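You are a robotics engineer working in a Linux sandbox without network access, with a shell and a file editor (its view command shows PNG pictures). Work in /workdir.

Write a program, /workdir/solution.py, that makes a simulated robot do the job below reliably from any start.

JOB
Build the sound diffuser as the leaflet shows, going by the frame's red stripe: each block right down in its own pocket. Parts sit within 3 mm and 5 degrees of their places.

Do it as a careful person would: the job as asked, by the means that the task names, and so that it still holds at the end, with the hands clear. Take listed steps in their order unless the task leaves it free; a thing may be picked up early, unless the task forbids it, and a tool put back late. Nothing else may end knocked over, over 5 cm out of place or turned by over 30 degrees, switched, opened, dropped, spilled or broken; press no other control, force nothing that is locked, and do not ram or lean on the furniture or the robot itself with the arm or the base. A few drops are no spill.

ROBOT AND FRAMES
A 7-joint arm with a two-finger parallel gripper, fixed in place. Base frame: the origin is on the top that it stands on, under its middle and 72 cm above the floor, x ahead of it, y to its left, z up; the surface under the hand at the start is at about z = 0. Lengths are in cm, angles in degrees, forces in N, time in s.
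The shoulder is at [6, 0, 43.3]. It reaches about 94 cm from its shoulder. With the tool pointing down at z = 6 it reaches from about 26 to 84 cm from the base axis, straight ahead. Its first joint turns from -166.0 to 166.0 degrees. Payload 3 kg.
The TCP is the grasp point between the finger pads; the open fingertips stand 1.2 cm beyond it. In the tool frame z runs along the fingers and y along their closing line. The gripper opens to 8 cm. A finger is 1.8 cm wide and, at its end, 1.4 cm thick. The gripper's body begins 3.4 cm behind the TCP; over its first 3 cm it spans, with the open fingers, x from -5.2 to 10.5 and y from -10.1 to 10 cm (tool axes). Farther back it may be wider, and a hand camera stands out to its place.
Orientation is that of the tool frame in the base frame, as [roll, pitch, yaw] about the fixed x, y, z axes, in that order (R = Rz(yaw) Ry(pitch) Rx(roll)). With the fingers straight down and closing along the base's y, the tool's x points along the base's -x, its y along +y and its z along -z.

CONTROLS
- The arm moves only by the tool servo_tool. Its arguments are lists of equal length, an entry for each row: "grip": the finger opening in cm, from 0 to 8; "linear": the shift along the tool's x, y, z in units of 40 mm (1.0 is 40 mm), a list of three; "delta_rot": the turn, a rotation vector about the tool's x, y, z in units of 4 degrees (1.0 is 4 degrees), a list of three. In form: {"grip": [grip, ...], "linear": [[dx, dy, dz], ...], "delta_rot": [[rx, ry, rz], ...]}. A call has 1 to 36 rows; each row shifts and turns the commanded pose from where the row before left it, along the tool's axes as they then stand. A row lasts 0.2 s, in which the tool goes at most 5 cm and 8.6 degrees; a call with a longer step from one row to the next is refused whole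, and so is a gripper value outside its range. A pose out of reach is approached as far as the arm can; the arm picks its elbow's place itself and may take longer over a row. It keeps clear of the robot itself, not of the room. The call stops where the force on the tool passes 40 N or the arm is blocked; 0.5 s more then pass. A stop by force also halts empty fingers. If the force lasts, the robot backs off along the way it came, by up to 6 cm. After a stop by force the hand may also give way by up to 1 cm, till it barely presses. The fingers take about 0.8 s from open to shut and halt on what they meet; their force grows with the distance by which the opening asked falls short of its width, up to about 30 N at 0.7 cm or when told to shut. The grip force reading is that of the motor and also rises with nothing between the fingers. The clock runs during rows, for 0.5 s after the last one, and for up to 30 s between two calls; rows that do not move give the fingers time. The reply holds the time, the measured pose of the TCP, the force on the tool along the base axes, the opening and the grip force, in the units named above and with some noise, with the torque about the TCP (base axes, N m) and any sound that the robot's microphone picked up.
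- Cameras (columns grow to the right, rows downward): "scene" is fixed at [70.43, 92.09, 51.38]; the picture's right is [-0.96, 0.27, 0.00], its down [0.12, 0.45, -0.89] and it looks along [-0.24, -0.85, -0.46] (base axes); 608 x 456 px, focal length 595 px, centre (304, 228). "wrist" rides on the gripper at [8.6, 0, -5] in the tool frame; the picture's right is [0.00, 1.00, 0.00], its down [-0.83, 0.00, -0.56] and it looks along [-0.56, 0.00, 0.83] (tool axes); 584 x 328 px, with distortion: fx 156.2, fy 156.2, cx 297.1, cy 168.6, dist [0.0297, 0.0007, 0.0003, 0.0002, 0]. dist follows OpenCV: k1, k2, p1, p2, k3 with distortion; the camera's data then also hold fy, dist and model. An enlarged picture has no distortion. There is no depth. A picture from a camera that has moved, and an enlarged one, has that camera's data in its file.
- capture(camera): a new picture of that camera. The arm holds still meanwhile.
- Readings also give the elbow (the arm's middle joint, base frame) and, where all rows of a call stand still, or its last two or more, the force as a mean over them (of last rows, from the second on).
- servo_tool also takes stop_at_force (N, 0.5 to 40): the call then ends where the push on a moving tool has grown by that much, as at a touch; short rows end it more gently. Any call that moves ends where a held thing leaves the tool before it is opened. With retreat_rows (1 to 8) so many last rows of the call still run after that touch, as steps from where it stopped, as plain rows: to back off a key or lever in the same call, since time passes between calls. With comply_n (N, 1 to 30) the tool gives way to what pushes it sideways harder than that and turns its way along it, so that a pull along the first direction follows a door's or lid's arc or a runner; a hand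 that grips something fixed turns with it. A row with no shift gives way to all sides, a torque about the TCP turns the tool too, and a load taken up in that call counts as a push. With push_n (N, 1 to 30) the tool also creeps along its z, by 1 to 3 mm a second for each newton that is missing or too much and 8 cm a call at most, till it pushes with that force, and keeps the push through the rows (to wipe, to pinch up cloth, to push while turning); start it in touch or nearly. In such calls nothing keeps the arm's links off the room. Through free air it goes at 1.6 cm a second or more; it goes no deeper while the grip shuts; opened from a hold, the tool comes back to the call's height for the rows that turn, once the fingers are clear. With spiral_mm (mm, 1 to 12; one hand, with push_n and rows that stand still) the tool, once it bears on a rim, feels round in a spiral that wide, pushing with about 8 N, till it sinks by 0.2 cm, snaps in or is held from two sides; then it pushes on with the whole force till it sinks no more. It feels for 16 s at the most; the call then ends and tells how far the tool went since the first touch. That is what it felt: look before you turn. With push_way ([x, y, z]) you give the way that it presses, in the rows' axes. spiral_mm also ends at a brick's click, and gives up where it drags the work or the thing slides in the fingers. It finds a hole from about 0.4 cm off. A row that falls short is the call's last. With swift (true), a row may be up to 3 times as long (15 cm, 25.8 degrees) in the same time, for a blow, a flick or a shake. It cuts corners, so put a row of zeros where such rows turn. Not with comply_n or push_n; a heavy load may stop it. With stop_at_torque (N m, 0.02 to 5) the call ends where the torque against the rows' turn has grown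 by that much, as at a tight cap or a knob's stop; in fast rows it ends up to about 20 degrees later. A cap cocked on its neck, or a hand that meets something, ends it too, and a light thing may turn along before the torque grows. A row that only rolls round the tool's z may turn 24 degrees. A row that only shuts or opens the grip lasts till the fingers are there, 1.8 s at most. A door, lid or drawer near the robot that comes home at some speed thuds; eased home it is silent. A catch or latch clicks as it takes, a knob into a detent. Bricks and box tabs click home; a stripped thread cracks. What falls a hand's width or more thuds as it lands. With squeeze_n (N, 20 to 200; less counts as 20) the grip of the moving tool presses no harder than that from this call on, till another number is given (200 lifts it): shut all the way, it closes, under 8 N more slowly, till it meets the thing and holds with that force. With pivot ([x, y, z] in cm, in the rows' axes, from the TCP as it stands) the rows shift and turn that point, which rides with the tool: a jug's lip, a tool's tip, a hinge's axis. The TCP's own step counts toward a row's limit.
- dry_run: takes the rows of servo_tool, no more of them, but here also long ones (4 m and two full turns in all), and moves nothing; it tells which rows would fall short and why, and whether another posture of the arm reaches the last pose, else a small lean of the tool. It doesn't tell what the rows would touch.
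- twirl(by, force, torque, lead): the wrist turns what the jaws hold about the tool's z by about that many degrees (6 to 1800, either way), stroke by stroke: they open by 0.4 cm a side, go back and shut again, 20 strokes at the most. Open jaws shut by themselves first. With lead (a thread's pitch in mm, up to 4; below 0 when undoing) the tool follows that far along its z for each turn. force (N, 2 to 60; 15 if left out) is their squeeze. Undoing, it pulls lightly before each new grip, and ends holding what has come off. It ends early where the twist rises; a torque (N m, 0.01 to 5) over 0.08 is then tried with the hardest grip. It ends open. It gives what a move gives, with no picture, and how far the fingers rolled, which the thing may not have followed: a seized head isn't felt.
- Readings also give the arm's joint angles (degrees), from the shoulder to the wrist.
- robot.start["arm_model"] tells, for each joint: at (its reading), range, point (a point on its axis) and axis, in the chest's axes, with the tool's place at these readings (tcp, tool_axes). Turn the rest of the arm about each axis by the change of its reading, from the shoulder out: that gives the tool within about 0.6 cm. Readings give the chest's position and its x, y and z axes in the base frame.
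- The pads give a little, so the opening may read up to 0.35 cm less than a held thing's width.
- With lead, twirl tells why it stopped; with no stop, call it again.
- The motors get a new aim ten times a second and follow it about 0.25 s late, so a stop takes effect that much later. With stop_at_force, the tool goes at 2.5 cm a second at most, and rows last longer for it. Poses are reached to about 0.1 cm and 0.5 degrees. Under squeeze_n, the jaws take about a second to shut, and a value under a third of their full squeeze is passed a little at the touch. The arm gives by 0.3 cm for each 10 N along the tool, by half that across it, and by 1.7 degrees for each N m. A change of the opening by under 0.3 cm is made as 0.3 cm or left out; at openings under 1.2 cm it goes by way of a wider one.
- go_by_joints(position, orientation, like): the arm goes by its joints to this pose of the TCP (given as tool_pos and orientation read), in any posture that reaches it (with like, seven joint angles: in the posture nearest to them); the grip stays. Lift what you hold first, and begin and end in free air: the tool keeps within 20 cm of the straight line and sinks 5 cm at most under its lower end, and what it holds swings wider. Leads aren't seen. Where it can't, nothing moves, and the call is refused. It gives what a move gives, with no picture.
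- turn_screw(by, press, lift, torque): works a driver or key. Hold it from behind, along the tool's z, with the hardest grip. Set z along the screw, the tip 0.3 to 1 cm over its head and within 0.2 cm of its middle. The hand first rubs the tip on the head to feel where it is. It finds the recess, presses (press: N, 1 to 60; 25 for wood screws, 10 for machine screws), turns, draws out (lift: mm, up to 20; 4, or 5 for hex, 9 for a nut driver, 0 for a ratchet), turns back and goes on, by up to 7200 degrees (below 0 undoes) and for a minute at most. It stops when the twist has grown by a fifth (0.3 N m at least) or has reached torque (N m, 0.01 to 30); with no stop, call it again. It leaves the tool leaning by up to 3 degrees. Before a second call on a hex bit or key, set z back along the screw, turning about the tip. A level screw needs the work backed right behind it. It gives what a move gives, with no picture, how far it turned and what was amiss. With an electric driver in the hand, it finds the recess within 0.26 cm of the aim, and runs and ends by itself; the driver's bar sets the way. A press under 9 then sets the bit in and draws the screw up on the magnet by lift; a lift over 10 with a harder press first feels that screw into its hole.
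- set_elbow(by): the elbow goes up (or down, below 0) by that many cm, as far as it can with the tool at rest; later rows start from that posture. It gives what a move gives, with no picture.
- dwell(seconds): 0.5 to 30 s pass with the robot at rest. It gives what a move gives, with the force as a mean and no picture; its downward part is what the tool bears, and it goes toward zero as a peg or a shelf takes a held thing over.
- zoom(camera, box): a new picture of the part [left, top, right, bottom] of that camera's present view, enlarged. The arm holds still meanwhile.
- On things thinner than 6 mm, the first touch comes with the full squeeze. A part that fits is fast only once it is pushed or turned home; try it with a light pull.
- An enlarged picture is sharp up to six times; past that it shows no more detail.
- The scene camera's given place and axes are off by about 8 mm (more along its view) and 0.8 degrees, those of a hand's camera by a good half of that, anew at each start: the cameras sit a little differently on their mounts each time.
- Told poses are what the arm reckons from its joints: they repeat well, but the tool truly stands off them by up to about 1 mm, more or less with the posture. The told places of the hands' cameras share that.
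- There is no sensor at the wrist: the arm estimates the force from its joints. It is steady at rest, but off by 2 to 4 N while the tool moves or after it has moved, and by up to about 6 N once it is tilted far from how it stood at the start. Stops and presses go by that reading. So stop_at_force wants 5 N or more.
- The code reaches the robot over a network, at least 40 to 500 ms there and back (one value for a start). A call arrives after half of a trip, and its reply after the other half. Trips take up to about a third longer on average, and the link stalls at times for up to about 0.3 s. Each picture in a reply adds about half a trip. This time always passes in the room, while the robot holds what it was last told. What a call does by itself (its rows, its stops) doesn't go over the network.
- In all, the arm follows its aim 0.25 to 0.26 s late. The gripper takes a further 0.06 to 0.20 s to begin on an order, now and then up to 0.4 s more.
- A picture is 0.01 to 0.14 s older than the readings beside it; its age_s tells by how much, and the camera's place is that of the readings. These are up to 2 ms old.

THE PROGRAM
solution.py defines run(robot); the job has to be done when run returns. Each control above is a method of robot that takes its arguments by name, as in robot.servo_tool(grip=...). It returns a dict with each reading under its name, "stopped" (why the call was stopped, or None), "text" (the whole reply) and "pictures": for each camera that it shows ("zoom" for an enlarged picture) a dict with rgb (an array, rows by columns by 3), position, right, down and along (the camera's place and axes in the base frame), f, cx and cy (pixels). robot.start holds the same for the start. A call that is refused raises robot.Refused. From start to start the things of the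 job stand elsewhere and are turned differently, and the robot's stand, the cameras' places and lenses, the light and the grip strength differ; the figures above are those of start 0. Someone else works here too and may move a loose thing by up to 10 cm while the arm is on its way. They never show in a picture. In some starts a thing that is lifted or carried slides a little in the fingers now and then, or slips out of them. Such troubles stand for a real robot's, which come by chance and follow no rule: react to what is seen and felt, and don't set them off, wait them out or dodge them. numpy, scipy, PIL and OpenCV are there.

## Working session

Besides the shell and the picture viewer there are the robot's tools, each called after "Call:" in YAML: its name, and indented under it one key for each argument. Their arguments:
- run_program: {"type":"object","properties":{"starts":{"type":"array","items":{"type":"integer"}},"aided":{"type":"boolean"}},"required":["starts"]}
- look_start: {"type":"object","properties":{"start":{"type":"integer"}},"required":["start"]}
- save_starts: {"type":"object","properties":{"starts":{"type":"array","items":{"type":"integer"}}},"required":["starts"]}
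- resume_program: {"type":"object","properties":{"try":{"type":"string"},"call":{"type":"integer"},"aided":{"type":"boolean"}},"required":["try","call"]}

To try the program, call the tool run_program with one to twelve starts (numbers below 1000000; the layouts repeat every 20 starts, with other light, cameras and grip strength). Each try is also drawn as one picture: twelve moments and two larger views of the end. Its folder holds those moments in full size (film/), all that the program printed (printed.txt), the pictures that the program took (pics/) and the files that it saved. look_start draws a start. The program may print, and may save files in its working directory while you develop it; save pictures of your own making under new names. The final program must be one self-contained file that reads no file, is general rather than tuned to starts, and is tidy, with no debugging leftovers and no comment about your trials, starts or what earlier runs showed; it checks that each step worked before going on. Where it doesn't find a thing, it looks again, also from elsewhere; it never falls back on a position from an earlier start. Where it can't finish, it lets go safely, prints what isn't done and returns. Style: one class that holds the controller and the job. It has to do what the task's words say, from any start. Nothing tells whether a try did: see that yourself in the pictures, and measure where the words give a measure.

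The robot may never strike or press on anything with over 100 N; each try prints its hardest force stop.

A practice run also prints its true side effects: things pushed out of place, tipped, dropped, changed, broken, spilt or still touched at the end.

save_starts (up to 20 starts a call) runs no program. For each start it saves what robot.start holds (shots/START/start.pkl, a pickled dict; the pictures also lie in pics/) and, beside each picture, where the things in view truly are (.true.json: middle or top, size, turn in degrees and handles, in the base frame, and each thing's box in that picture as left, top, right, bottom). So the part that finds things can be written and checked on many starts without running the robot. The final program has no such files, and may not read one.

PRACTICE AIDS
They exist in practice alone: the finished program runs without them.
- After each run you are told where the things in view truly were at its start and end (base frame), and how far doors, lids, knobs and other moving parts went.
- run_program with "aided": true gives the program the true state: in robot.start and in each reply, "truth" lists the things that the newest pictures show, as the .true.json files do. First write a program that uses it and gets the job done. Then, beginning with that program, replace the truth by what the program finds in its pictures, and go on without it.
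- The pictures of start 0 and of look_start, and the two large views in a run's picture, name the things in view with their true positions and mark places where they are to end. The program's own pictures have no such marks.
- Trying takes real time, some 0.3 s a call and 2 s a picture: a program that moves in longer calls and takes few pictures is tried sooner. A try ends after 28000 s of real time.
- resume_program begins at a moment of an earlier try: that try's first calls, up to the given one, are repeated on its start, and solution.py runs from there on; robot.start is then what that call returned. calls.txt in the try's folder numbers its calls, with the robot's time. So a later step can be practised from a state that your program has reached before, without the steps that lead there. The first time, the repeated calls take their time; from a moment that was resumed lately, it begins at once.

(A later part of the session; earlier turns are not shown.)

```bash
cd /workdir/dev; ls; wc -l p*_*.py; cat p0_head.py
```

```text
all.sh
bak16
bak28
build.sh
cmp_find.py
cols.pkl
common.py
end_028_start120.pkl
end_028_start121.pkl
end_028_start122.pkl
end_028_start124.pkl
end_028_start125.pkl
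end_028_start127.pkl
end_028_start128.pkl
end_028_start129.pkl
end_028_start131.pkl
end_028_start132.pkl
final.sh
final_v1.py
final_v2.py
fitframe.py
frompics.py
he2.npy
ik.py
last_good.py
lint.py
m0.png
m1.png
m2.png
m3.png
mini.py
mkend.py
mkstate.py
mktop.py
moves.py
odd.py
old_solution.py
p0_head.py
p1_motion.py
p2_frame.py
p3_leaflet.py
p4_blocks.py
p5_job.py
pics.py
pics2.py
q.py
rec.py
show.py
stat_neg.py
stat_rev.py
stat_top.py
stat_top2.py
state_17_42_458.pkl
state_17_42_464.pkl
t1.py
t10.py
t11.py
t12.py
t13.py
t14.py
t15.py
t16.py
t17.py
t18.py
t19.py
t2.py
t20.py
t21.py
t22.py
t3.py
t30.py
t31.py
t32.py
t33.py
t34.py
t35.py
t4.py
t5.py
t6.py
t7.py
t8.py
t9.py
t_a.png
t_above.py
t_b.png
t_collect.py
t_drag.py
t_drops.py
t_open.py
t_pocketdrops.py
t_restart.py
t_resume.py
t_state.py
t_stress.py
t_stuck.py
t_top.py
test_blocks.py
test_drop.py
test_leaf.py
test_plan.py
test_spot.py
tiles.png
tools.py
top_123.pkl
top_126.pkl
top_130.pkl
top_133.pkl
top_134.pkl
top_135.pkl
top_136.pkl
top_137.pkl
top_138.pkl
top_139.pkl
viz1.py
z.png
z2.png
  342 p0_head.py
  316 p1_motion.py
  104 p2_frame.py
   90 p3_leaflet.py
  288 p4_blocks.py
  452 p5_job.py
 1592 total
"""Builds the sound diffuser from its leaflet.

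Lengths are in cm and angles in degrees. A pose is a 4 x 4 matrix in the base frame, and a box is
a pose with its half sizes. Most helpers take whole stacks of poses.
"""
from contextlib import suppress
from itertools import chain, compress, product
from types import SimpleNamespace

import cv2
import numpy as np
from numpy.linalg import inv, norm
from scipy.ndimage import uniform_filter
from scipy.spatial.transform import Rotation

# The blocks, in the order of the leaflet's steps.
HEIGHTS = {"cream": 2.6, "orange": 4.6, "teal": 6.6, "brown": 8.6}
KINDS = list(HEIGHTS)
SIDE, BEVEL = 3.4, 0.1
# The opening with which the fingers come down round a block, and a height above every block.
OPEN, BLOCK_TOPS = 4.7, 10.0
MOST_MOVES = 90
DEBUG = True
# How the leaflet prints the blocks and an empty pocket, as fractions of its paper's colour.
INKS = {"cream": (0.83, 0.73, 0.53), "orange": (0.76, 0.40, 0.22), "teal": (0.24, 0.48, 0.47),
        "brown": (0.40, 0.27, 0.23), "empty": (0.51, 0.51, 0.52)}
# The tints of the blocks from glare to deep shade, and those of greys and of other colours.
SHADES = {
    "cream": ((-0.03, 0.12, 0.05), (0.02, 0.22, 0.03), (0.11, 0.28, -0.01), (0.13, 0.28, -0.12),
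              (0.18, 0.36, -0.2), (0.16, 0.28, -0.29)),
    "orange": ((0.22, 0.35, -0.01), (0.3, 0.34, -0.02), (0.31, 0.46, -0.02), (0.42, 0.42, -0.06),
               (0.52, 0.58, -0.1), (0.62, 0.78, -0.22), (0.66, 0.87, -0.29), (0.63, 0.66, -0.31),
               (0.59, 0.52, -0.38)),
    "teal": ((-0.33, 0.04, -0.03), (-0.55, 0.04, -0.1), (-0.71, -0.12, -0.27), (-0.68, 0.05, -0.27),
             (-0.4, 0.07, -0.35), (-0.25, 0.04, -0.45)),
    "brown": ((0.24, 0.17, -0.12), (0.33, 0.23, -0.15), (0.42, 0.3, -0.26), (0.48, 0.38, -0.33),
              (0.36, 0.2, -0.4), (0.47, 0.05, -0.27), (0.5, -0.2, -0.28), (0.3, 0.14, -0.47)),
    "other": ((0.0, 0.01, 0.0), (0.04, 0.03, -0.1), (0.06, 0.05, -0.2), (0.09, 0.06, -0.3),
              (0.11, 0.05, -0.4), (0.05, 0.0, -0.5), (-0.05, -0.3, -0.35), (-0.4, -0.6, -0.2),
              (0.2, -0.6, -0.3), (0.7, 0.06, -0.08), (0.95, 0.1, -0.2), (0.2, 0.9, -0.18),
              (-0.6, 0.5, -0.2), (0.27, 0.45, -0.1))}

# The frame. Its origin is the middle of the pockets' floor, and the stripe lies on its -y side.
ROWS, COLUMNS, PITCH = 4, 5, 4.0
FRAME_HALF = np.array([11.19, 9.19])
POCKET_HALF, WALL_TOP, FRAME_TOP = 1.755, 0.85, 1.0
STRIPE = ((-4.0, -9.2), (4.0, -8.0))
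TRAY_DEPTH, TABLE_DEPTH = 0.9, 2.1
# The frame, its two pairs of cleats, its tray and the back of the desk, as (low, high) corners.
FRAME_BOXES = (((*-FRAME_HALF, -3), (*FRAME_HALF, FRAME_TOP)), ((-12.6, -3.1, -3), (12.6, 3.1, 0)),
               ((-3.1, -10.6, -3), (3.1, 10.6, 0)), ((-38, -11.3, -3), (38, 20.6, -TRAY_DEPTH)),
               ((-100, 38, -3), (100, 60, 100)))
POCKETS = {(row, column): np.array([(column - 2) * PITCH, (1.5 - row) * PITCH, 0.0])
           for row, column in product(range(ROWS), range(COLUMNS))}
# The spots round the frame at which the camera searches for blocks.
SWEEP = ((27, 3), (-27, 3), (0, -22), (47, 8), (0, 5), (24, -22), (-24, -22), (-42, 8), (45, 25), (-35, 22))

# The arm: its links, the span from the shoulder to the wrist within which it moves freely, and its stand.
SHOULDER = np.array([6.0, 0.0, 43.3])
UPPER_ARM, FOREARM, WRIST_BACK, WRIST_ASIDE = 32.66, 39.28, 20.7, 8.8
SPAN_MIN, SPAN_MAX = 22.6, 71.45
STAND = ((-30, -16, 0), (15.3, 23, 10.3))

# The hand in the tool frame, as (low, high) corners. A finger is given from its pad outward.
FINGER = (((-0.92, 0, -0.8), (0.92, 1.4, 1.2)), ((-1.05, 0, -3.4), (1.05, 2.7, -0.8)))
HAND = (((-2.2, -10.2, -5.6), (2.2, 10.2, -3.4)), ((-3.2, -10.4, -12.6), (3.2, 10.4, -5.6)),
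        ((7.0, -1.6, -7.6), (10.5, 1.6, -4.0)), ((3.0, -1.0, -10.0), (7.0, 1.0, -6.2)),
        ((-5.2, -1.8, -8.6), (-2.9, 1.8, -4.2)), ((-4.5, -7.5, -16.0), (7.5, 5.0, -10.5)))
WRIST = (((-4.5, -5.5, -28.0), (13.0, 5.5, -16.3)), ((5.0, 5.5, -24.5), (12.6, 12.5, -16.9)))
CAMERA_AT, CAMERA_LEAN = (8.6, 0.0, -5.05), 34.27


def pose(position=(0, 0, 0), rotation=np.eye(3)):
    """The pose with the given position and rotation matrix."""
    position, rotation = np.asarray(position, float), np.asarray(rotation, float)
    result = np.zeros(np.broadcast_shapes(position.shape[:-1], rotation.shape[:-2]) + (4, 4))
    result[..., :3, :3], result[..., :3, 3], result[..., 3, 3] = rotation, position, 1
    return result


def turn(vector):
    """The rotation matrix of a rotation vector."""
    vector = np.asarray(vector, float)
    matrix = Rotation.from_rotvec(vector.reshape(-1, 3), degrees=True).as_matrix()
    return matrix.reshape(vector.shape + (3,))


def turn_about(axis, angle):
    return turn(np.multiply.outer(angle, np.eye(3)[axis]))


def turn_between(a, b):
    """The rotation vector that takes pose a to pose b, in the axes of a."""
    relative = a[..., :3, :3].swapaxes(-1, -2) @ b[..., :3, :3]
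    vector = Rotation.from_matrix(relative.reshape(-1, 3, 3)).as_rotvec(degrees=True)
    return vector.reshape(relative.shape[:-1])


def place(frames, points):
    """Points (n x 3) of the given frames, in the frames' parent."""
    return points @ frames[..., :3, :3].swapaxes(-1, -2) + frames[..., None, :3, 3]


def raised(poses, height):
    return pose(np.multiply.outer(height, [0, 0, 1.0])) @ poses


def unit(vectors):
    return vectors / np.maximum(norm(vectors, axis=-1, keepdims=True), 1e-9)


def boxes(corners):
    """Poses and half sizes of boxes that are given by their low and high corners."""
    corners = np.asarray(corners, float)
    return pose(corners.mean(-2)), (corners[..., 1, :] - corners[..., 0, :]) / 2


def box_corners(half):
    return np.array(list(product((-1, 1), repeat=3))) * half


def block_half(kind):
    return np.array([SIDE, SIDE, HEIGHTS[kind]]) / 2


def new_block(kind, box):
    """What is known of a block: the pocket that it fills, its pose in the hand, how often it was
    set aside, and whether a pocket was emptied for its sake."""
    return SimpleNamespace(kind=kind, pose=box, half=block_half(kind), pocket=None, in_hand=None,
                           parkings=0, urgent=False)


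def lowest(poses, halves):
    """The height of each box's lowest corner."""
    return poses[..., 2, 3] - (abs(poses[..., 2, :3]) * halves).sum(-1)


def highest(poses, halves):
    return 2 * poses[..., 2, 3] - lowest(poses, halves)


def box_gaps(poses_a, halves_a, poses_b, halves_b):
    """How far boxes a and b lie apart along their best separating axis (below 0: they overlap)."""
    to_a = poses_a[:, :3, :3].swapaxes(1, 2)
    rotation = to_a @ poses_b[:, :3, :3]
    shift = np.einsum("nij,nj->ni", to_a, poses_b[:, :3, 3] - poses_a[:, :3, 3])
    spread = abs(rotation)
    faces_a = abs(shift) - halves_a - np.einsum("nij,nj->ni", spread, halves_b)
    faces_b = (abs(np.einsum("ni,nij->nj", shift, rotation)) - halves_b
               - np.einsum("ni,nij->nj", halves_a, spread))
    one, two = [1, 2, 0], [2, 0, 1]
    edges = (abs(shift[:, two, None] * rotation[:, one] - shift[:, one, None] * rotation[:, two])
             - halves_a[:, one, None] * spread[:, two] - halves_a[:, two, None] * spread[:, one]
             - halves_b[:, None, one] * spread[:, :, two] - halves_b[:, None, two] * spread[:, :, one])
    length = np.sqrt(np.maximum(1 - rotation ** 2, 1e-9))
    edges = np.where(length > 0.05, edges / length, -np.inf)
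    return np.max([faces_a.max(1), faces_b.max(1), edges.max((1, 2))], axis=0)


def hand_pose(position, heading, lean=0.0):
    """The fingers point down and lean toward the camera's side, which faces the heading."""
    return pose(position, turn_about(2, heading) @ np.diag([1.0, -1, -1]) @ turn_about(1, lean))


def home_pose(bearing):
    """The hand high up and near the arm's stand, in a plain posture."""
    return hand_pose(SHOULDER + turn_about(2, bearing) @ (42, 0, 0), bearing + 180)


def lean_of(poses):
    """The angle between a pose's z axis and the vertical."""
    return np.degrees(np.arccos(np.minimum(abs(poses[..., 2, 2]), 1)))


def bearing_of(box):
    """The direction in which a pose lies, seen from the shoulder."""
    return np.degrees(np.arctan2(box[1, 3], box[0, 3] - SHOULDER[0]))


def posture(tools):
    """The span from the shoulder to the wrist, and the angles of the last two joints."""
    x, y, z = np.einsum("...i,...ij->j...", tools[..., :3, 3] - SHOULDER, tools[..., :3, :3])
    aside, ahead = np.hypot(x, y) - WRIST_ASIDE, z - WRIST_BACK
    span = np.hypot(aside, ahead)
    cosine = (FOREARM ** 2 + span ** 2 - UPPER_ARM ** 2) / (2 * FOREARM * span)
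    bend = np.degrees(np.arctan2(aside, ahead) - np.arccos(np.clip(cosine, -1, 1))) - 12.1
    roll = (np.degrees(np.arctan2(y, -x)) + 225) % 360 - 225
    return span, bend, roll


def reachable(tools):
    span, bend, roll = posture(tools)
    return ((span > SPAN_MIN - 0.2) & (span < SPAN_MAX) & (bend > -24) & (bend < 150)
            & (roll > -192) & (roll < 102))


def kept_off_shoulder(tools):
    """The poses, pushed outward as far as it takes for the elbow not to fold up."""
    tools = tools.copy()
    for _ in range(12):
        lack = np.maximum(SPAN_MIN - posture(tools)[0], 0)
        if not (lack > 0.01).any():
            break
        tools[..., :2, 3] += 1.3 * lack[..., None] * unit(tools[..., :2, 3] - SHOULDER[:2])
    return tools


def line(start, goal, step=3.0):
    """Poses from start to goal. The hand rolls the way round that its last joint allows."""
    headings, swings = [], []
    for tool in (start, goal):
        quaternion = Rotation.from_matrix(np.diag([1.0, -1, -1]) @ tool[:3, :3]).as_quat()
        heading = -2 * np.degrees(np.arctan2(quaternion[2], quaternion[3]))
        nearest = bearing_of(tool) + 180 - posture(tool)[2]
        headings.append(nearest + (heading - nearest + 180) % 360 - 180)
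        swings.append(turn_between(hand_pose((0, 0, 0), heading), tool))
    shift, roll, swing = goal[:3, 3] - start[:3, 3], headings[1] - headings[0], swings[1] - swings[0]
    count = int(max(norm(shift) / step, (abs(roll) + norm(swing)) / 7.5)) + 1
    share = np.arange(1, count + 1) / count
    upright = hand_pose(start[:3, 3] + np.outer(share, shift), headings[0] + share * roll)
    return upright @ pose(rotation=turn(swings[0] + np.outer(share, swing)))


def sample(image, pixels, outside=0):
    """The image's values at the given (column, row) places."""
    flat = np.clip(pixels.reshape(-1, 2), -1e4, 1e4).astype(np.float32)
    padded = np.concatenate([flat, np.zeros((-len(flat) % 512 + 512, 2), np.float32)])
    values = cv2.remap(image, padded.reshape(-1, 512, 2), None, cv2.INTER_LINEAR,
                       borderMode=cv2.BORDER_CONSTANT, borderValue=[outside] * 4)
    return values.reshape(len(padded), -1)[:len(flat)].reshape(pixels.shape[:-1] + image.shape[2:])


def redness(rgb):
    red, green, blue = np.moveaxis(rgb, -1, 0)
    return np.clip((red - green - 2 * abs(green - blue)) / (red + green + 30), 0, 0.4)


def tint(colours):
    """Colours as fractions of white, in terms that shade changes little: two hues and a brightness."""
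    red, green, blue = np.moveaxis(np.log(np.maximum(colours, 0) + 0.04), -1, 0)
    return np.stack([red - green, green - blue, 0.06 * (red + green + blue)], -1)


def outlines(mask):
    return cv2.findContours(mask, cv2.RETR_EXTERNAL, cv2.CHAIN_APPROX_NONE)[0]


def sharpened(corners, outline):
    """The corners of a quadrangle, anticlockwise in the picture, from lines fitted to its sides."""
    if cv2.contourArea(corners, oriented=True) > 0:
        corners = corners[::-1]
    sides = []
    for start, end in zip(corners, np.roll(corners, -1, axis=0)):
        along, across = ((outline - start) @ np.array([end - start, (end - start)[::-1] * (1, -1)]).T).T
        length = norm(end - start) ** 2
        near = outline[(abs(along / length - 0.5) < 0.45) & (abs(across / length) < 0.15)]
        dx, dy, x, y = cv2.fitLine(np.float32([start, end, *near]), cv2.DIST_HUBER, 0, 0.01, 0.01)[:, 0]
        sides.append((dy, -dx, dx * y - dy * x))
    points = np.cross(np.roll(sides, 1, axis=0), sides)
    return points[:, :2] / np.where(points[:, 2:] == 0, 1e-9, points[:, 2:])


def flat_grid(xs, ys, z=0.0):
    x, y = np.meshgrid(xs, ys)
    return np.stack([x, y, np.full_like(x, z, float)], -1)


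def frame_edges():
    """Points on the frame's edges, the way to their darker side, and the wall they belong to."""
    edges = []
    for out, centre in product(np.array([[1, 0, 0], [-1, 0, 0], [0, 1, 0], [0, -1, 0]]), POCKETS.values()):
        for along in (-0.9, 0.0, 0.9):
            foot = centre + POCKET_HALF * out + along * out[[1, 0, 2]]
            edges += [(foot + (0, 0, WALL_TOP), -out, -out), (foot, out, -out)]
    for axis, sign, share in product((0, 1), (-1, 1), np.linspace(-0.9, 0.9, 30)):
        if abs(share) > 0.42:
            point = np.append(FRAME_HALF * np.roll([sign, share], axis), WALL_TOP + 0.06)
            edges.append((point, sign * np.eye(3)[axis], np.zeros(3)))
    return [np.array(part, float) for part in zip(*edges)]


def block_edges():
    """The edges of the cube from -1 to 1: the way along each, and the normals of its two faces."""
    axes = np.eye(3)
    edges = [(axes[a], first * axes[a - 1], second * axes[a - 2])
             for a, first, second in product(range(3), (-1, 1), (-1, 1))]
    return [np.array(part) for part in zip(*edges)]


def centred(in_hand):
    """A block's pose in the tool frame, once the pads have squared and centred it."""
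    pitch = np.degrees(np.arctan2(-in_hand[0, 2], -in_hand[2, 2]))
    return pose(in_hand[:3, 3] * (1, 0, 1), turn_about(1, pitch) @ np.diag([1.0, -1, -1]))


def grips(kind, turning):
    """The tool poses that hold a block near its upper end, and the share of the pads on it.

    To turn it over, the pads may also sit near one of its sides.
    """
    leans = (0, 10, 20, 30, 37, 45, 53, 60, 75, 90)
    lean, depth, aside = np.array(list(product(
        sorted({*leans, *np.negative(leans)}), (0.0, 0.25, 0.55, 1.2, 2.0, 3.3), (0.0, 0.7, 1.15, 1.55)))).T
    half = block_half(kind)
    tools = hand_pose(np.column_stack([-aside * np.sign(lean), 0 * lean, half[2] - depth]), 0 * lean, lean)
    pads = flat_grid(*[np.linspace(-0.75, 0.75, 6)] * 2).reshape(-1, 3)[:, [0, 2, 1]]
    share = np.clip((half - abs(place(tools, pads))) / 0.3 + 0.5, 0, 1).prod(-1).mean(1)
    palm, palm_half = boxes(HAND[0])
    room = box_gaps(tools @ palm, np.tile(palm_half, (len(tools), 1)),
                    np.tile(np.eye(4), (len(tools), 1, 1)), np.tile(half, (len(tools), 1)))
    keep = (share > 0.48) & (room > 0.4) & (depth <= half[2]) & ((aside == 0) | (abs(lean) >= 30) & turning)
    return tools[keep], share[keep]


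QUARTER_TURNS = pose(rotation=turn_about(2, np.arange(4) * 90.0))
SYMMETRIES = np.concatenate([QUARTER_TURNS, QUARTER_TURNS @ pose(rotation=turn_about(0, 180))])
BLOCK_EDGES = block_edges()
MOUNT = pose(CAMERA_AT, turn_about(1, -CAMERA_LEAN) @ turn_about(2, 90))
FRAME_EDGES = frame_edges()


class DiffuserBuilder:
    """The controller and the job."""

    def __init__(self, robot):
        self.robot = robot
        self.reading = robot.start
        self.opening = 8.0
        self.mount_error = np.eye(4)
        self.reading_error = np.zeros(3)
        self.white = np.ones(3)
        self.frame = None
        self.leaflet = None
        self.plan = {}
        self.blocks = []
        self.filled_by_hand = set()
        self.held = None
        self.parking = None
        self.blocked = []
        self.rechecked = []
        self.random = np.random.default_rng(0)
```

```bash
cd /workdir/dev; cat p1_motion.py; cat all.sh final.sh t_open.py rec.py
```

```text
    # ------------------------------------------------------------------ moving

    @property
    def tool(self):
        rotation = Rotation.from_euler("xyz", self.reading["orientation"], degrees=True)
        return pose(self.reading["tool_pos"] + self.reading_error, rotation.as_matrix())

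    def downward(self):
        """Straight down, in the tool's axes."""
        return (-self.tool[2, :3]).tolist()

    def is_at(self, goal):
        return norm(self.tool[:3, 3] - goal[:3, 3]) < 0.5 and norm(turn_between(self.tool, goal)) < 1.5

    def follow(self, poses, **options):
        """Moves the tool through the poses, as far as it gets. Tells why it was stopped, if it was."""
        poses = np.concatenate([self.tool[None], poses])
        shifts = (inv(poses[:-1]) @ poses[1:])[:, :3, 3] / 4
        turns = turn_between(poses[:-1], poses[1:]) / 4
        for first in range(0, len(shifts), 36):
            rows = slice(first, first + 36)
            self.reading = self.robot.servo_tool(
                grip=[self.opening] * len(shifts[rows]), linear=shifts[rows].tolist(),
                delta_rot=turns[rows].tolist(), **options)
            if self.reading["stopped"] or not self.is_at(poses[1:][rows][-1]):
                break
        return self.reading["stopped"]

    def set_fingers(self, opening):
        self.opening = float(opening)
        self.follow(self.tool[None])

    def feel_to(self, *goals, force=8, step=0.5):
        """Goes gently through the goals. Tells whether something ended the move."""
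        way = np.concatenate([line(start, goal, step) for start, goal in zip((self.tool, *goals), goals)])
        return bool(self.follow(kept_off_shoulder(np.concatenate([way, way[-1:]])), stop_at_force=force))

    def wrist_mirrored(self):
        """Whether the wrist has gone over to its mirrored posture, in which it has little room."""
        joints = self.reading["joint angles"]
        return abs(joints[4]) > 90 and joints[5] < -12

    def ways_out(self):
        """Ways up for an arm that is stuck: two that turn the shoulder alone, then some by chance."""
        for lift_first in (True, False):
            outward = unit(self.tool[:3, 3] - SHOULDER)
            lift = max(np.degrees(np.arcsin(-outward[2])), 0)
            swing = bearing_of(self.frame) - bearing_of(self.tool)
            done = np.linspace(0, lift + abs(swing), int((lift + abs(swing)) / 2.5) + 2)
            lifted = np.minimum(done, lift) if lift_first else np.maximum(done - abs(swing), 0)
            rotations = (turn_about(2, np.sign(swing) * (done - lifted))
                         @ turn(np.outer(lifted, unit(np.cross(outward, (0, 0, 1))))))
            yield pose(SHOULDER, rotations) @ pose(-SHOULDER) @ self.tool
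        for _ in range(10):
            shift, twist = self.random.normal((0, 0, 6), (5, 5, 2)), self.random.normal(0, 10, 3)
            yield line(self.tool, pose(shift) @ self.tool @ pose(rotation=turn(twist)))

    def free_all_round(self):
        """Whether the hand has the room that a move by joints may take."""
        around = pose(self.tool[:3, 3], self.frame[:3, :3])[None, None], np.array([[22, 22, 20]])
        return self.tool[2, 3] > BLOCK_TOPS + 20 and self.gaps(around, self.fixtures()).min() > 0

    def straighten_arm(self, stuck):
        """Brings the elbow up and, with an empty hand, the arm back to its plain posture."""
        aloft = self.room(self.tool[None], aloft=True)[0] > 1.5
        if aloft and abs(self.reading["joint angles"][2]) > 30:
            self.reading = self.robot.set_elbow(by=25)
            if DEBUG: print("    elbow", self.reading["joint angles"], self.reading["time_s"])
        twisted = aloft and abs(self.reading["joint angles"][2]) > 80
        if self.held or not (stuck or twisted or self.wrist_mirrored()):
            return
        bearing = bearing_of(self.frame)
        home = home_pose(bearing)
        if DEBUG: print("    straighten", stuck, twisted, self.reading["joint angles"], self.reading["time_s"])
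        for way in chain([self.route(home)], self.ways_out()):
            if way is None or self.room(way).min() < min(self.room(self.tool[None])[0], 1.0) - 0.15:
                continue
            if not self.follow(way) and self.free_all_round():
                if DEBUG: print("    by joints from", self.reading["tool_pos"], self.reading["joint angles"])
                with suppress(self.robot.Refused):
                    self.reading = self.robot.go_by_joints(
                        position=home[:3, 3].tolist(), orientation=[180.0, 0.0, float(bearing % 360 - 180)],
                        like=[float(bearing), -20, 0, 140, 0, 58, 0])
                    if DEBUG: print("    reposture", self.reading["joint angles"], self.reading["time_s"])
                    return

    def fixtures(self):
        """The boxes of all that stays where it is."""
        parts = [boxes(STAND)]
        if self.frame is not None:
            poses, halves = boxes(FRAME_BOXES)
            parts += zip(self.frame @ poses, halves)
        if self.leaflet is not None:
            parts.append(self.leaflet)
        return parts

    @staticmethod
    def finger_boxes(opening):
        """The boxes of both fingers in the tool frame."""
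        right = np.array(FINGER) + (0, opening / 2, 0)
        left = right * (1, -1, 1)
        left[..., 1] = left[:, ::-1, 1]
        return boxes(np.concatenate([right, left]))

    def hand_boxes(self, tools, opening):
        """The boxes of the fingers, the hand and the wrist for each of the tool poses."""
        fingers, hand, wrist = self.finger_boxes(opening), boxes(HAND), boxes(WRIST)
        rolled = tools @ pose(rotation=turn_about(2, -posture(tools)[2]))
        poses = [tools[:, None] @ fingers[0], tools[:, None] @ hand[0], rolled[:, None] @ wrist[0]]
        return np.concatenate(poses, 1), np.concatenate([fingers[1], hand[1], wrist[1]])

    @staticmethod
    def gaps(parts, things, limit=4.0):
        """The room between each set of moving boxes and each of the things, up to the limit."""
        poses, halves = parts
        result = np.full(poses.shape[:2] + (len(things),), limit)
        extent = np.einsum("npij,pj->npi", abs(poses[..., :3, :3]), halves)
        for index, (box, half) in enumerate(things):
            apart = abs(poses[..., :3, 3] - box[:3, 3]) - extent - abs(box[:3, :3]) @ half
            near = np.nonzero(apart.max(-1) < limit)
            count = len(near[0])
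            if count:
                exact = box_gaps(poses[near], halves[near[1]], np.broadcast_to(box, (count, 4, 4)),
                                 np.broadcast_to(half, (count, 3)))
                result[near + (index,)] = np.minimum(exact, limit)
        return result.min(1)

    def standing_boxes(self, but=None):
        return [(block.pose, block.half) for block in self.blocks
                if block is not but and block is not self.held]

    def room(self, tools, aloft=False):
        """The room that the hand and what it holds have; aloft, also above any block anywhere."""
        poses, halves = self.hand_boxes(tools, max(self.opening, self.reading["width"]))
        if self.held:
            poses = np.concatenate([poses, (tools @ self.held.in_hand)[:, None]], 1)
            halves = np.vstack([halves, self.held.half])
        room = self.gaps((poses, halves), self.fixtures() + self.standing_boxes()).min(1)
        return np.minimum(room, lowest(poses, halves).min(1) - BLOCK_TOPS) if aloft else room

    def route(self, goal):
        """The lowest free way to the goal: up, across (by a detour if need be) and down."""
        start = self.tool
        ends = np.array([start, goal])
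        low = ends[:, 2, 3].max()
        least = min(self.room(ends).min(), 0.3) - 0.15
        for inward, top in product((0, 8, 16), np.arange(low, max(low, 34) + 1, 1.5)):
            up = kept_off_shoulder(line(start, raised(start, top - start[2, 3]), step=2.0))
            down = kept_off_shoulder(line(goal, raised(goal, top - goal[2, 3]), step=2.0))[::-1]
            across = line(up[-1], down[0])
            if inward:
                middle = across[len(across) // 2].copy()
                middle[:2, 3] -= inward * unit(middle[:2, 3] - SHOULDER[:2])
                across = np.concatenate([line(up[-1], middle), line(middle, down[0])])
            across = kept_off_shoulder(across)
            if (self.room(across, aloft=True).min() >= 1.8 and posture(across)[0].max() < SPAN_MAX + 0.2
                    and self.room(np.concatenate([up, down])).min() >= least):
                return np.concatenate([up, up[-1:], across, across[-1:], down[1:], [goal] * 3])
        return None

    def travel(self, goal):
        """Goes to the goal through free air. Tells whether it got there."""
        for attempt in range(4):
            if self.frame is not None:
                self.straighten_arm(stuck=attempt == 2)
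            way = self.route(goal)
            if way is None:
                return False
            stopped = self.follow(way)
            if stopped and (self.held or "force" in stopped):
                return False
            if self.is_at(goal) and (attempt or self.held or not self.wrist_mirrored()):
                return True
        return False

    # ------------------------------------------------------------------ pictures

    def make_view(self, picture, on_hand=True):
        """A picture without distortion, with the told place of its camera and the state of the hand."""
        axes = np.column_stack([picture["right"], picture["down"], picture["along"]])
        told = pose(picture["position"], Rotation.from_matrix(axes).as_matrix())
        rgb = np.asarray(picture["rgb"], np.float32)
        return SimpleNamespace(
            rgb=rgb, log=cv2.GaussianBlur(np.log(rgb + 12), (0, 0), 0.7), told=told, f=picture["f"],
            centre=np.array([picture["cx"], picture["cy"]]) - 0.5, size=np.array(rgb.shape[1::-1]),
            tool=told @ inv(MOUNT) if on_hand else None, opening=self.reading["width"], colours=None)

    def camera(self, view):
        return view.told if view.tool is None else view.told @ self.mount_error

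    def project(self, view, points):
        """The pixels of the points; those behind the camera land far outside the picture."""
        camera = self.camera(view)
        local = (points - camera[:3, 3]) @ camera[:3, :3]
        pixels = view.centre + view.f * local[..., :2] / np.maximum(local[..., 2:], 1e-3)
        return np.where(local[..., 2:] > 0.5, pixels, -1e4)

    def rays(self, view, pixels):
        local = np.column_stack([(pixels - view.centre) / view.f, np.ones(len(pixels))])
        return unit(local @ self.camera(view)[:3, :3].T)

    def look(self, points=None):
        """A picture from the hand's camera, enlarged round the points if there are any."""
        lens = self.robot.start["pictures"]["wrist"]
        size = np.array(lens["rgb"].shape[1::-1])
        low, high = np.zeros(2), size
        if points is not None:
            local = place(inv(self.tool @ MOUNT @ self.mount_error), points)
            slope = local[:, :2] / np.maximum(local[:, 2:], 1.0)
            slope *= 1 + lens["dist"][0] * (slope ** 2).sum(1, keepdims=True)
            pixels = (lens["cx"], lens["cy"]) + lens["f"] * slope
            low = np.clip(pixels.min(0), 0, size - 60)
            high = np.clip(pixels.max(0), low + 60, size)
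        reply = self.robot.zoom(camera="wrist", box=[int(edge) for edge in (*low, *high)])
        view = self.make_view(reply["pictures"]["zoom"])
        self.reading_error = view.tool[:3, 3] - self.reading["tool_pos"]
        return view

    def in_sight(self, view, points, things=(), margin=0.1):
        """Which of the points lie in the picture and behind neither the hand nor the things."""
        pixels = self.project(view, points)
        seen = ((pixels > 2) & (pixels < view.size - 3)).all(-1)
        things = list(things)
        if view.tool is not None:
            for poses, halves in (self.finger_boxes(view.opening), boxes(HAND[:1])):
                things += zip(view.tool @ poses, halves)
        eye = self.camera(view)[:3, 3]
        for box, half in things:
            origin, way = (eye - box[:3, 3]) @ box[:3, :3], (points - eye) @ box[:3, :3]
            way = np.where(abs(way) < 1e-9, 1e-9, way)
            first, second = (-half - margin - origin) / way, (half + margin - origin) / way
            enter, leave = np.minimum(first, second).max(-1), np.maximum(first, second).min(-1)
            seen &= ~((enter < leave) & (enter < 1) & (leave > 0))
        return seen

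    def viewpoint(self, spot, height, earlier=(), headings=np.arange(0, 360, 30.0), leans=(-20.0, 0.0, 20.0),
                  slants=(0.25, 0.5, 0.75)):
        """A tool pose that shows the spot well, from another side than the earlier ones."""
        ring = [(slant * np.cos(angle), slant * np.sin(angle), 1)
                for slant in slants for angle in np.arange(12) * np.pi / 6]
        offset, heading, lean = (np.array(part) for part in zip(*product(ring, headings, leans)))
        tools = hand_pose(spot + height * offset, heading, lean) @ pose(-np.array(CAMERA_AT))
        sight = np.einsum("ni,nij->nj", -offset, (tools @ MOUNT)[:, :3, :3])
        across, down = sight[:, 0] / sight[:, 2], sight[:, 1] / sight[:, 2]
        span, bend, _ = posture(tools)
        good = (reachable(tools) & (span < SPAN_MAX - 1.5) & (bend > 5) & (sight[:, 2] > 0)
                & (abs(across) < 0.65) & (down > -0.5) & (down < 0))
        tools, offset, lean, down = tools[good], offset[good], lean[good], down[good]
        cost = (abs(posture(tools)[2] - posture(self.tool)[2]) / 200 + abs(lean) / 100 + abs(down + 0.25)
                + norm(tools[:, :3, 3] - self.tool[:3, 3], axis=1) / 150
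                + 2 * np.maximum(norm(offset[:, :2], axis=1) - 0.5, 0))
        for eye in earlier:
            cost += 5 * np.maximum(0.65 - norm(unit(offset) - unit(eye - spot), axis=1), 0)
        for index in np.argsort(cost)[:60]:
            if self.room(tools[index][None], aloft=True)[0] > 2.6 and self.route(tools[index]) is not None:
                return tools[index]
        return None

    # ------------------------------------------------------------------ fitting models to edges

    def cross_edges(self, view, points, tangents, outward, reach):
        """Lines of pixels across the edges: their middles, normals, steps and pixels."""
        middle = self.project(view, points)
        along = unit(self.project(view, points + 0.01 * tangents) - middle)
        normal = along[:, ::-1] * (1, -1)
        outer = self.project(view, points + 0.01 * outward) - middle
        normal *= np.where((outer * normal).sum(1, keepdims=True) < 0, -1, 1)
        distance = np.median(norm(points - self.camera(view)[:3, 3], axis=1))
        steps = np.arange(-1, 1.001, 1 / np.ceil(2 * max(reach * view.f / distance, 2.0) + 3))
        steps *= (len(steps) - 1) / 4
        pixels = (middle[:, None, None] + normal[:, None, None] * steps[:, None, None]
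                  + along[:, None, None] * np.array([[-1.5], [0], [1.5]]))
        return middle, normal, steps, pixels

    @staticmethod
    def strongest(strength, steps):
        """The place and height of each row's highest peak; no height where it lies at an end."""
        rows, index = np.arange(len(strength)), strength[:, 1:-1].argmax(1) + 1
        before, peak, after = (strength[rows, index + shift] for shift in (-1, 0, 1))
        offset = steps[index] + 0.25 * (before - after) / np.minimum(before - 2 * peak + after, -1e-9)
        return offset, np.where((peak >= before) & (peak >= after), peak, 0)

    def align(self, guess, measure, views, leeway, reaches, calibrate=False):
        """Fits a pose to the edges that measure(view, pose, reach) finds.

        The leeway is how far the guess may be off along and about its own axes. With calibrate,
        the seat of the hand's camera is fitted too. Gives the pose and the share of the edges that
        it explains.
        """
        scale = np.array([1, 1, 1, *[np.radians(1)] * 3] * 2)
        prior = 1 / (np.array([*leeway, *([0.5] * 6 if calibrate else [1e-5] * 6)]) * scale) ** 2
        fitted, total, agreement = guess, np.zeros(12), 0.0
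        for reach in reaches:
            found = [measure(view, fitted, reach) for view in views]
            for _ in range(3):
                rows, misses, weights = [], [], []
                for view, (points, pixels, normals, weight) in zip(views, found):
                    to_camera = inv(self.camera(view)) @ fitted
                    local = place(to_camera, points)
                    slope = local[:, :2] / local[:, 2:]
                    pull = np.column_stack([normals, -(normals * slope).sum(1)])
                    own = pull @ to_camera[:3, :3]
                    rows.append(np.hstack([own, np.cross(points, own), -pull, -np.cross(local, pull)]))
                    misses.append(((slope - (pixels - view.centre) / view.f) * normals).sum(1) * local[:, 2])
                    weights.append(weight)
                rows, misses, weights = np.vstack(rows), np.concatenate(misses), np.concatenate(weights)
                agreement = ((weights > 0) & (abs(misses) < 0.1)).sum() / max(len(misses), 8)
                weights = weights / (1 + (3 * misses / reach) ** 2) ** 2 / (0.05 + reach / 4) ** 2
                normal_matrix = (rows.T * weights) @ rows + np.diag(prior)
                step = -np.linalg.solve(normal_matrix, (rows.T * weights) @ misses + prior * total)
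                total += step
                fitted = fitted @ pose(step[:3], turn(np.degrees(step[3:6])))
                if calibrate:
                    self.mount_error = self.mount_error @ pose(step[6:9], turn(np.degrees(step[9:])))
        return fitted, agreement

./build.sh p0_head.py p1_motion.py p2_frame.py p3_leaflet.py p4_blocks.py p5_job.py "$@"
#!/bin/bash
# joins the parts and leaves out the DEBUG lines
cd /workdir/dev; ./all.sh
python - <<'PY'
s=open('/workdir/solution.py').read()
s="".join(l for l in s.splitlines(True) if 'DEBUG' not in l)
s=s.replace("\n\n\n    # ---","\n\n    # ---")
open('/workdir/solution.py','w').write(s.rstrip()+"\n")
PY


def _open_only(self):
    first = self.find_frame()
    self.read_leaflet()
    self.calibrate([first])
    true, seen = self.frame, []
    self.mount_error, self.leaflet = np.eye(4), None
    self.travel(raised(home_pose(20), -10))
    for bearing in (0, 25, -25, 50, -50, 75, -75):
        self.frame = None
        there = self.travel(raised(home_pose(bearing), -10))
        view = there and self.sight_frame()
        seen.append((bearing, "stuck" if not there else "none" if not view else round(float(norm((self.frame - true)[:3, 3])), 1), *([round(float(norm(turn_between(true, self.frame))))] if view else [])))
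    print("opening only:", true[:3, 3].round(2), len(self.plan), seen)


DiffuserBuilder.run = _open_only


class _Recorder:
    def __init__(self, robot):
        self._r, self.start, self.Refused, self.log = robot, robot.start, robot.Refused, []

    def __getattr__(self, name):
        def call(**kw):
            try:
                r = getattr(self._r, name)(**kw)
            except self._r.Refused as e:
                self.log.append((name, kw, str(e)))
                raise
            s = dict(r)
            s["pictures"] = {c: dict(p, rgb=cv2.imencode(".png", np.ascontiguousarray(p["rgb"]))[1]) for c, p in r.get("pictures", {}).items()}
            self.log.append((name, kw, s))
            if r.get("stopped") and "changed by as much" not in r["stopped"] or "sound" in r.get("text", ""):
                print("  !!", len(self.log), name, r.get("stopped"), [l for l in r["text"].splitlines() if "sound" in l], r.get("tool_pos"), r.get("joint angles"))
            return r
        return call


_run = run


def run(robot):
    import pickle, sys
    keep, sys.stdout = sys.stdout, open('debug.txt', 'w')
    rec = _Recorder(robot)
    try:
        _run(rec)
    finally:
        pickle.dump((robot.start, rec.log), open("log.pkl", "wb"))
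        sys.stdout.close()
        sys.stdout = keep
        lines = open("debug.txt").read().splitlines()
        print(sum(" move " in l for l in lines), "moves,", sum("left the tool" in l for l in lines), "slips,", sum("  insert" in l for l in lines), "inserts;", lines[-1][:300])
```

```bash
cd /workdir/dev; cat p2_frame.py p3_leaflet.py
```

```text
    # ------------------------------------------------------------------ the frame

    def measure_frame(self, view, frame, reach):
        """Finds the frame's outline and the top and foot of those walls that face the camera."""
        points, darker, facing = FRAME_EDGES
        eye = place(inv(frame), self.camera(view)[None, :3, 3])[0] - points
        wall_width = WALL_TOP * view.f * (eye * facing).sum(1) / (eye ** 2).sum(1)
        keep = ~facing.any(1) | (wall_width > 2.5)
        keep &= (points[:, 2] > 0) | (-(eye * darker).sum(1) < 2.8 * eye[:, 2])
        things = self.standing_boxes()
        if self.held:
            things.append((view.tool @ self.held.in_hand, self.held.half))
        keep &= self.in_sight(view, place(frame, points), things, margin=0.12)
        if not keep.any():
            return np.zeros((0, 3)), np.zeros((0, 2)), np.zeros((0, 2)), np.zeros(0)
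        points, darker = points[keep], darker[keep] @ frame[:3, :3].T
        middle, normal, steps, pixels = self.cross_edges(
            view, place(frame, points), np.cross(darker, frame[:3, 2]), darker, reach)
        profile = np.exp(sample(view.log, pixels, np.nan).mean((2, 3)))
        fall = np.nan_to_num((profile[:, :-2] - profile[:, 2:]) / profile.mean(1, keepdims=True))
        offset, strength = self.strongest(fall, steps[1:-1])
        return points, middle + normal * offset[:, None], normal, (strength > 0.04) * 1.0

    def spot_frame(self, view):
        """The frame's rough pose: a pale rim with a red stripe, in the view laid flat."""
        cell, level = 0.4, 3.0
        ground = flat_grid(np.arange(0, 100, cell), np.arange(-85, 85, cell), level)
        rgb = sample(view.rgb, self.project(view, ground))
        pale, red = np.sqrt(rgb.min(-1) / 255), redness(rgb)
        patch = flat_grid(*[np.arange(-42, 43) * cell] * 2)
        within_reach = norm(ground[..., :2], axis=-1) < 80

        def contrast(image, here, there):
            kernel = (here / here.sum() - there / there.sum()).astype(np.float32)
            return np.tanh(np.maximum(cv2.filter2D(image, -1, kernel), 0) / 0.2)

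        best = (-1.0, None)
        for heading in np.arange(0, 360, 4.0):
            local = (patch @ turn_about(2, heading))[..., :2]
            beyond = abs(local) - FRAME_HALF
            stripe = ((local > STRIPE[0]) & (local < STRIPE[1])).all(-1)
            rim, border = abs(beyond.max(-1) + 0.6) < 0.6, abs(beyond.max(-1) - 1.0) < 0.8
            score = contrast(red, stripe, beyond.max(-1) < 2) ** 2 * within_reach
            for axis, sign in product((0, 1), (-1, 1)):
                side = (beyond.argmax(-1) == axis) & (sign * local[..., axis] > 0)
                score *= contrast(pale, rim & side & ~stripe, border & side)
            at = np.unravel_index(score.argmax(), score.shape)
            if score[at] > best[0]:
                best = (score[at], pose(ground[at] - (0, 0, FRAME_TOP), turn_about(2, heading)))
        return best[1]

    def stripe_redness(self, view, frame):
        stripe = flat_grid(np.linspace(-3, 3, 13), (-8.8, -8.6, -8.4), FRAME_TOP)
        return np.median(redness(sample(view.rgb, self.project(view, place(frame, stripe)))))

    def frame_outline(self, margin):
        return place(self.frame, box_corners((*(FRAME_HALF + margin), 1.0)))

    def sight_frame(self):
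        """Looks for the frame from where the hand is. Gives the picture that shows it, if there is one."""
        self.frame = self.spot_frame(self.look())
        view = self.look(self.frame_outline(3))
        self.frame, agreement = self.align(self.frame, self.measure_frame, [view],
                                           (1, 1, 2, 1e-3, 1e-3, 4), (1.2, 1.0, 0.7, 0.4, 0.3))
        if DEBUG: print("frame", self.frame[:3, 3].round(2), round(agreement, 2), self.reading["tool_pos"])
        sides = [self.frame, self.frame @ pose(rotation=turn_about(2, 180))]
        red = [self.stripe_redness(view, side) for side in sides]
        found = agreement > 0.55 and max(red) > min(red) + 0.1
        self.frame = sides[np.argmax(red)] if found else None
        return view if found else None

    def find_frame(self):
        """Finds the frame, first in the direction that the fixed camera suggests, and looks down on it.

        Until the frame is seen, nothing is known of the furniture, so the hand keeps near its stand.
        """
        scene = self.make_view(self.robot.start["pictures"]["scene"], on_hand=False)
        for bearing in (bearing_of(self.spot_frame(scene)), 0, 25, -25, 50, -50, 75, -75):
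            self.frame = None
            if self.travel(raised(home_pose(bearing), -10)) and self.sight_frame():
                above = self.viewpoint(self.frame[:3, 3], 36, leans=(0.0,))
                view = above is not None and self.travel(above) and self.sight_frame()
                if view:
                    return view
        raise RuntimeError("the frame was not found")

    def calibrate(self, views):
        """Looks at the frame from all round, which fixes both it and the seat of the camera."""
        middle, bearing = self.frame[:3, 3], bearing_of(self.frame)
        stations = ((115, -22, 17), (115, 22, 25), (200, 25, 21), (200, -18, 25), (285, 0, 19))
        for roll, lean, height in stations:
            tool = self.viewpoint(middle, height, headings=(bearing + roll,), leans=(float(lean),))
            if tool is not None and self.travel(tool):
                views.append(self.look(self.frame_outline(1.5)))
        self.frame, agreement = self.align(self.frame, self.measure_frame, views, (1, 1, 2, 1e-3, 1e-3, 3),
                                           (1.2, 0.9, 0.6, 0.4, 0.25, 0.15, 0.15), calibrate=True)
        if DEBUG: print("calibrated", self.frame[:3, 3].round(3), np.degrees(np.arctan2(self.frame[1, 0], self.frame[0, 0])).round(2), round(agreement, 2), len(views), self.mount_error[:3, 3].round(2), turn_between(np.eye(4), self.mount_error).round(2))
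        if len(views) < 4 or agreement < 0.6:
            raise RuntimeError("the frame could not be measured")
        rim = place(self.frame, flat_grid(np.linspace(-10, 10, 30), (8.4, 8.7), FRAME_TOP).reshape(-1, 3))
        colours = [sample(view.rgb, self.project(view, rim))[self.in_sight(view, rim)] for view in views]
        self.white = np.median(np.vstack(colours), axis=0)
        if DEBUG: print("white", self.white)

    # ------------------------------------------------------------------ the leaflet

    @staticmethod
    def read_panel(rgb, corners, paper):
        """Reads a drawing as the frame from above. Gives how badly that fits, and the plan."""
        outline = np.float32([(-1, -1), (1, -1), (1, 1), (-1, 1)] * FRAME_HALF)
        to_picture = cv2.getPerspectiveTransform(outline, np.float32(corners))

        def colours(points):
            flat = np.float32(points[..., :2].reshape(1, -1, 2))
            return sample(rgb, cv2.perspectiveTransform(flat, to_picture)[0]) / paper

        stripe = flat_grid(np.linspace(-2.5, 2.5, 9), [-8.6])
        if np.median(redness(200 * colours(stripe)) - redness(200 * colours(-stripe))) < 0.08:
            return np.inf, None
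        plan, misfit = {}, 0.0
        for pocket, centre in POCKETS.items():
            patch = colours(centre + flat_grid(*[np.linspace(-1, 1, 5)] * 2))
            distance = {kind: np.percentile(norm(tint(patch) - tint(np.array(ink)), axis=1), 80)
                        for kind, ink in INKS.items()}
            kind = min(distance, key=distance.get)
            misfit = max(misfit, distance[kind])
            if kind in HEIGHTS:
                plan[pocket] = kind
        return misfit if set(plan.values()) == set(KINDS) else np.inf, plan

    def find_plan(self, view):
        """The plan in a view of the leaflet, with the corners of its drawing and the sheet's outline."""
        level = cv2.GaussianBlur(view.rgb.min(-1), (0, 0), 0.6)
        best = None
        for share in (0.6, 0.7, 0.8):
            bright = np.uint8(level > share * np.percentile(level, 95))
            closed = cv2.morphologyEx(bright, cv2.MORPH_CLOSE, np.ones((5, 5)))
            sheet = cv2.convexHull(max(outlines(closed), key=cv2.contourArea))
            inside = cv2.fillConvexPoly(np.zeros_like(bright), sheet, 1)
            paper = np.median(view.rgb[inside & bright > 0], axis=0)
            drawn = cv2.erode(inside, np.ones((5, 5))) & ~bright
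            for outline in outlines(cv2.morphologyEx(drawn, cv2.MORPH_OPEN, np.ones((3, 3)))):
                if cv2.contourArea(outline) < 900:
                    continue
                corners = cv2.approxPolyDP(outline, 0.04 * cv2.arcLength(outline, True), True)[:, 0]
                if len(corners) != 4:
                    continue
                corners = sharpened(corners, outline[:, 0])
                for first in range(4):
                    turned = np.roll(corners, first, axis=0)
                    misfit, plan = self.read_panel(view.rgb, turned, paper)
                    if misfit < (best.misfit if best else 0.45):
                        best = SimpleNamespace(misfit=misfit, plan=plan, corners=turned, sheet=sheet[:, 0],
                                               view=view)
        return best

    def leaflet_box(self, first, second):
        """The room that the leaflet takes up, from two sightings of its plan."""
        eyes = [self.camera(seen.view)[:3, 3] for seen in (first, second)]
        corners = []
        for rays in zip(self.rays(first.view, first.corners), self.rays(second.view, second.corners)):
            depth = np.linalg.lstsq(np.column_stack([rays[0], -rays[1]]), eyes[1] - eyes[0], rcond=None)[0]
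            corners.append(eyes[0] + depth[0] * rays[0])
        right = unit((corners[1] + corners[2] - corners[0] - corners[3]) * (1, 1, 0))
        front = unit(np.cross(right, corners[2] + corners[3] - corners[0] - corners[1]))
        sheet = pose(np.mean(corners, axis=0), np.column_stack([right, np.cross(front, right), front]))
        points = []
        for eye, seen in zip(eyes, (first, second)):
            rays = self.rays(seen.view, seen.sheet)
            points += list(eye + rays * ((sheet[:3, 3] - eye) @ front / (rays @ front))[:, None])
        local = place(inv(sheet), np.array(points))
        box, half = boxes((local.min(0) - (0.5, 0.5, 8), local.max(0) + (0.5, 1.5, 0.5)))
        return sheet @ box, half

    def read_leaflet(self):
        """Looks for the leaflet all round the frame, until two views give the same plan."""
        for lean, side in product((-25.0, -10.0), (0, 90, -90, 180)):
            station = self.frame @ pose(rotation=turn_about(2, side))
            heading = np.degrees(np.arctan2(-station[1, 1], -station[0, 1]))
            sightings = []
            for aside in (9, -9, 0):
                eye = place(station, np.array([[aside, -2.0, 30.0]]))[0]
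                tool = hand_pose(eye, heading, lean) @ pose(-np.array(CAMERA_AT))
                if not reachable(tool) or not self.travel(tool):
                    continue
                seen = self.find_plan(self.look(place(station, box_corners((25, 8, 14)) + (0, 28, 12))))
                if seen is None:
                    continue
                for earlier in sightings:
                    if earlier.plan == seen.plan:
                        self.plan, self.leaflet = seen.plan, self.leaflet_box(earlier, seen)
                        return
                sightings.append(seen)
        raise RuntimeError("the leaflet could not be read")
```

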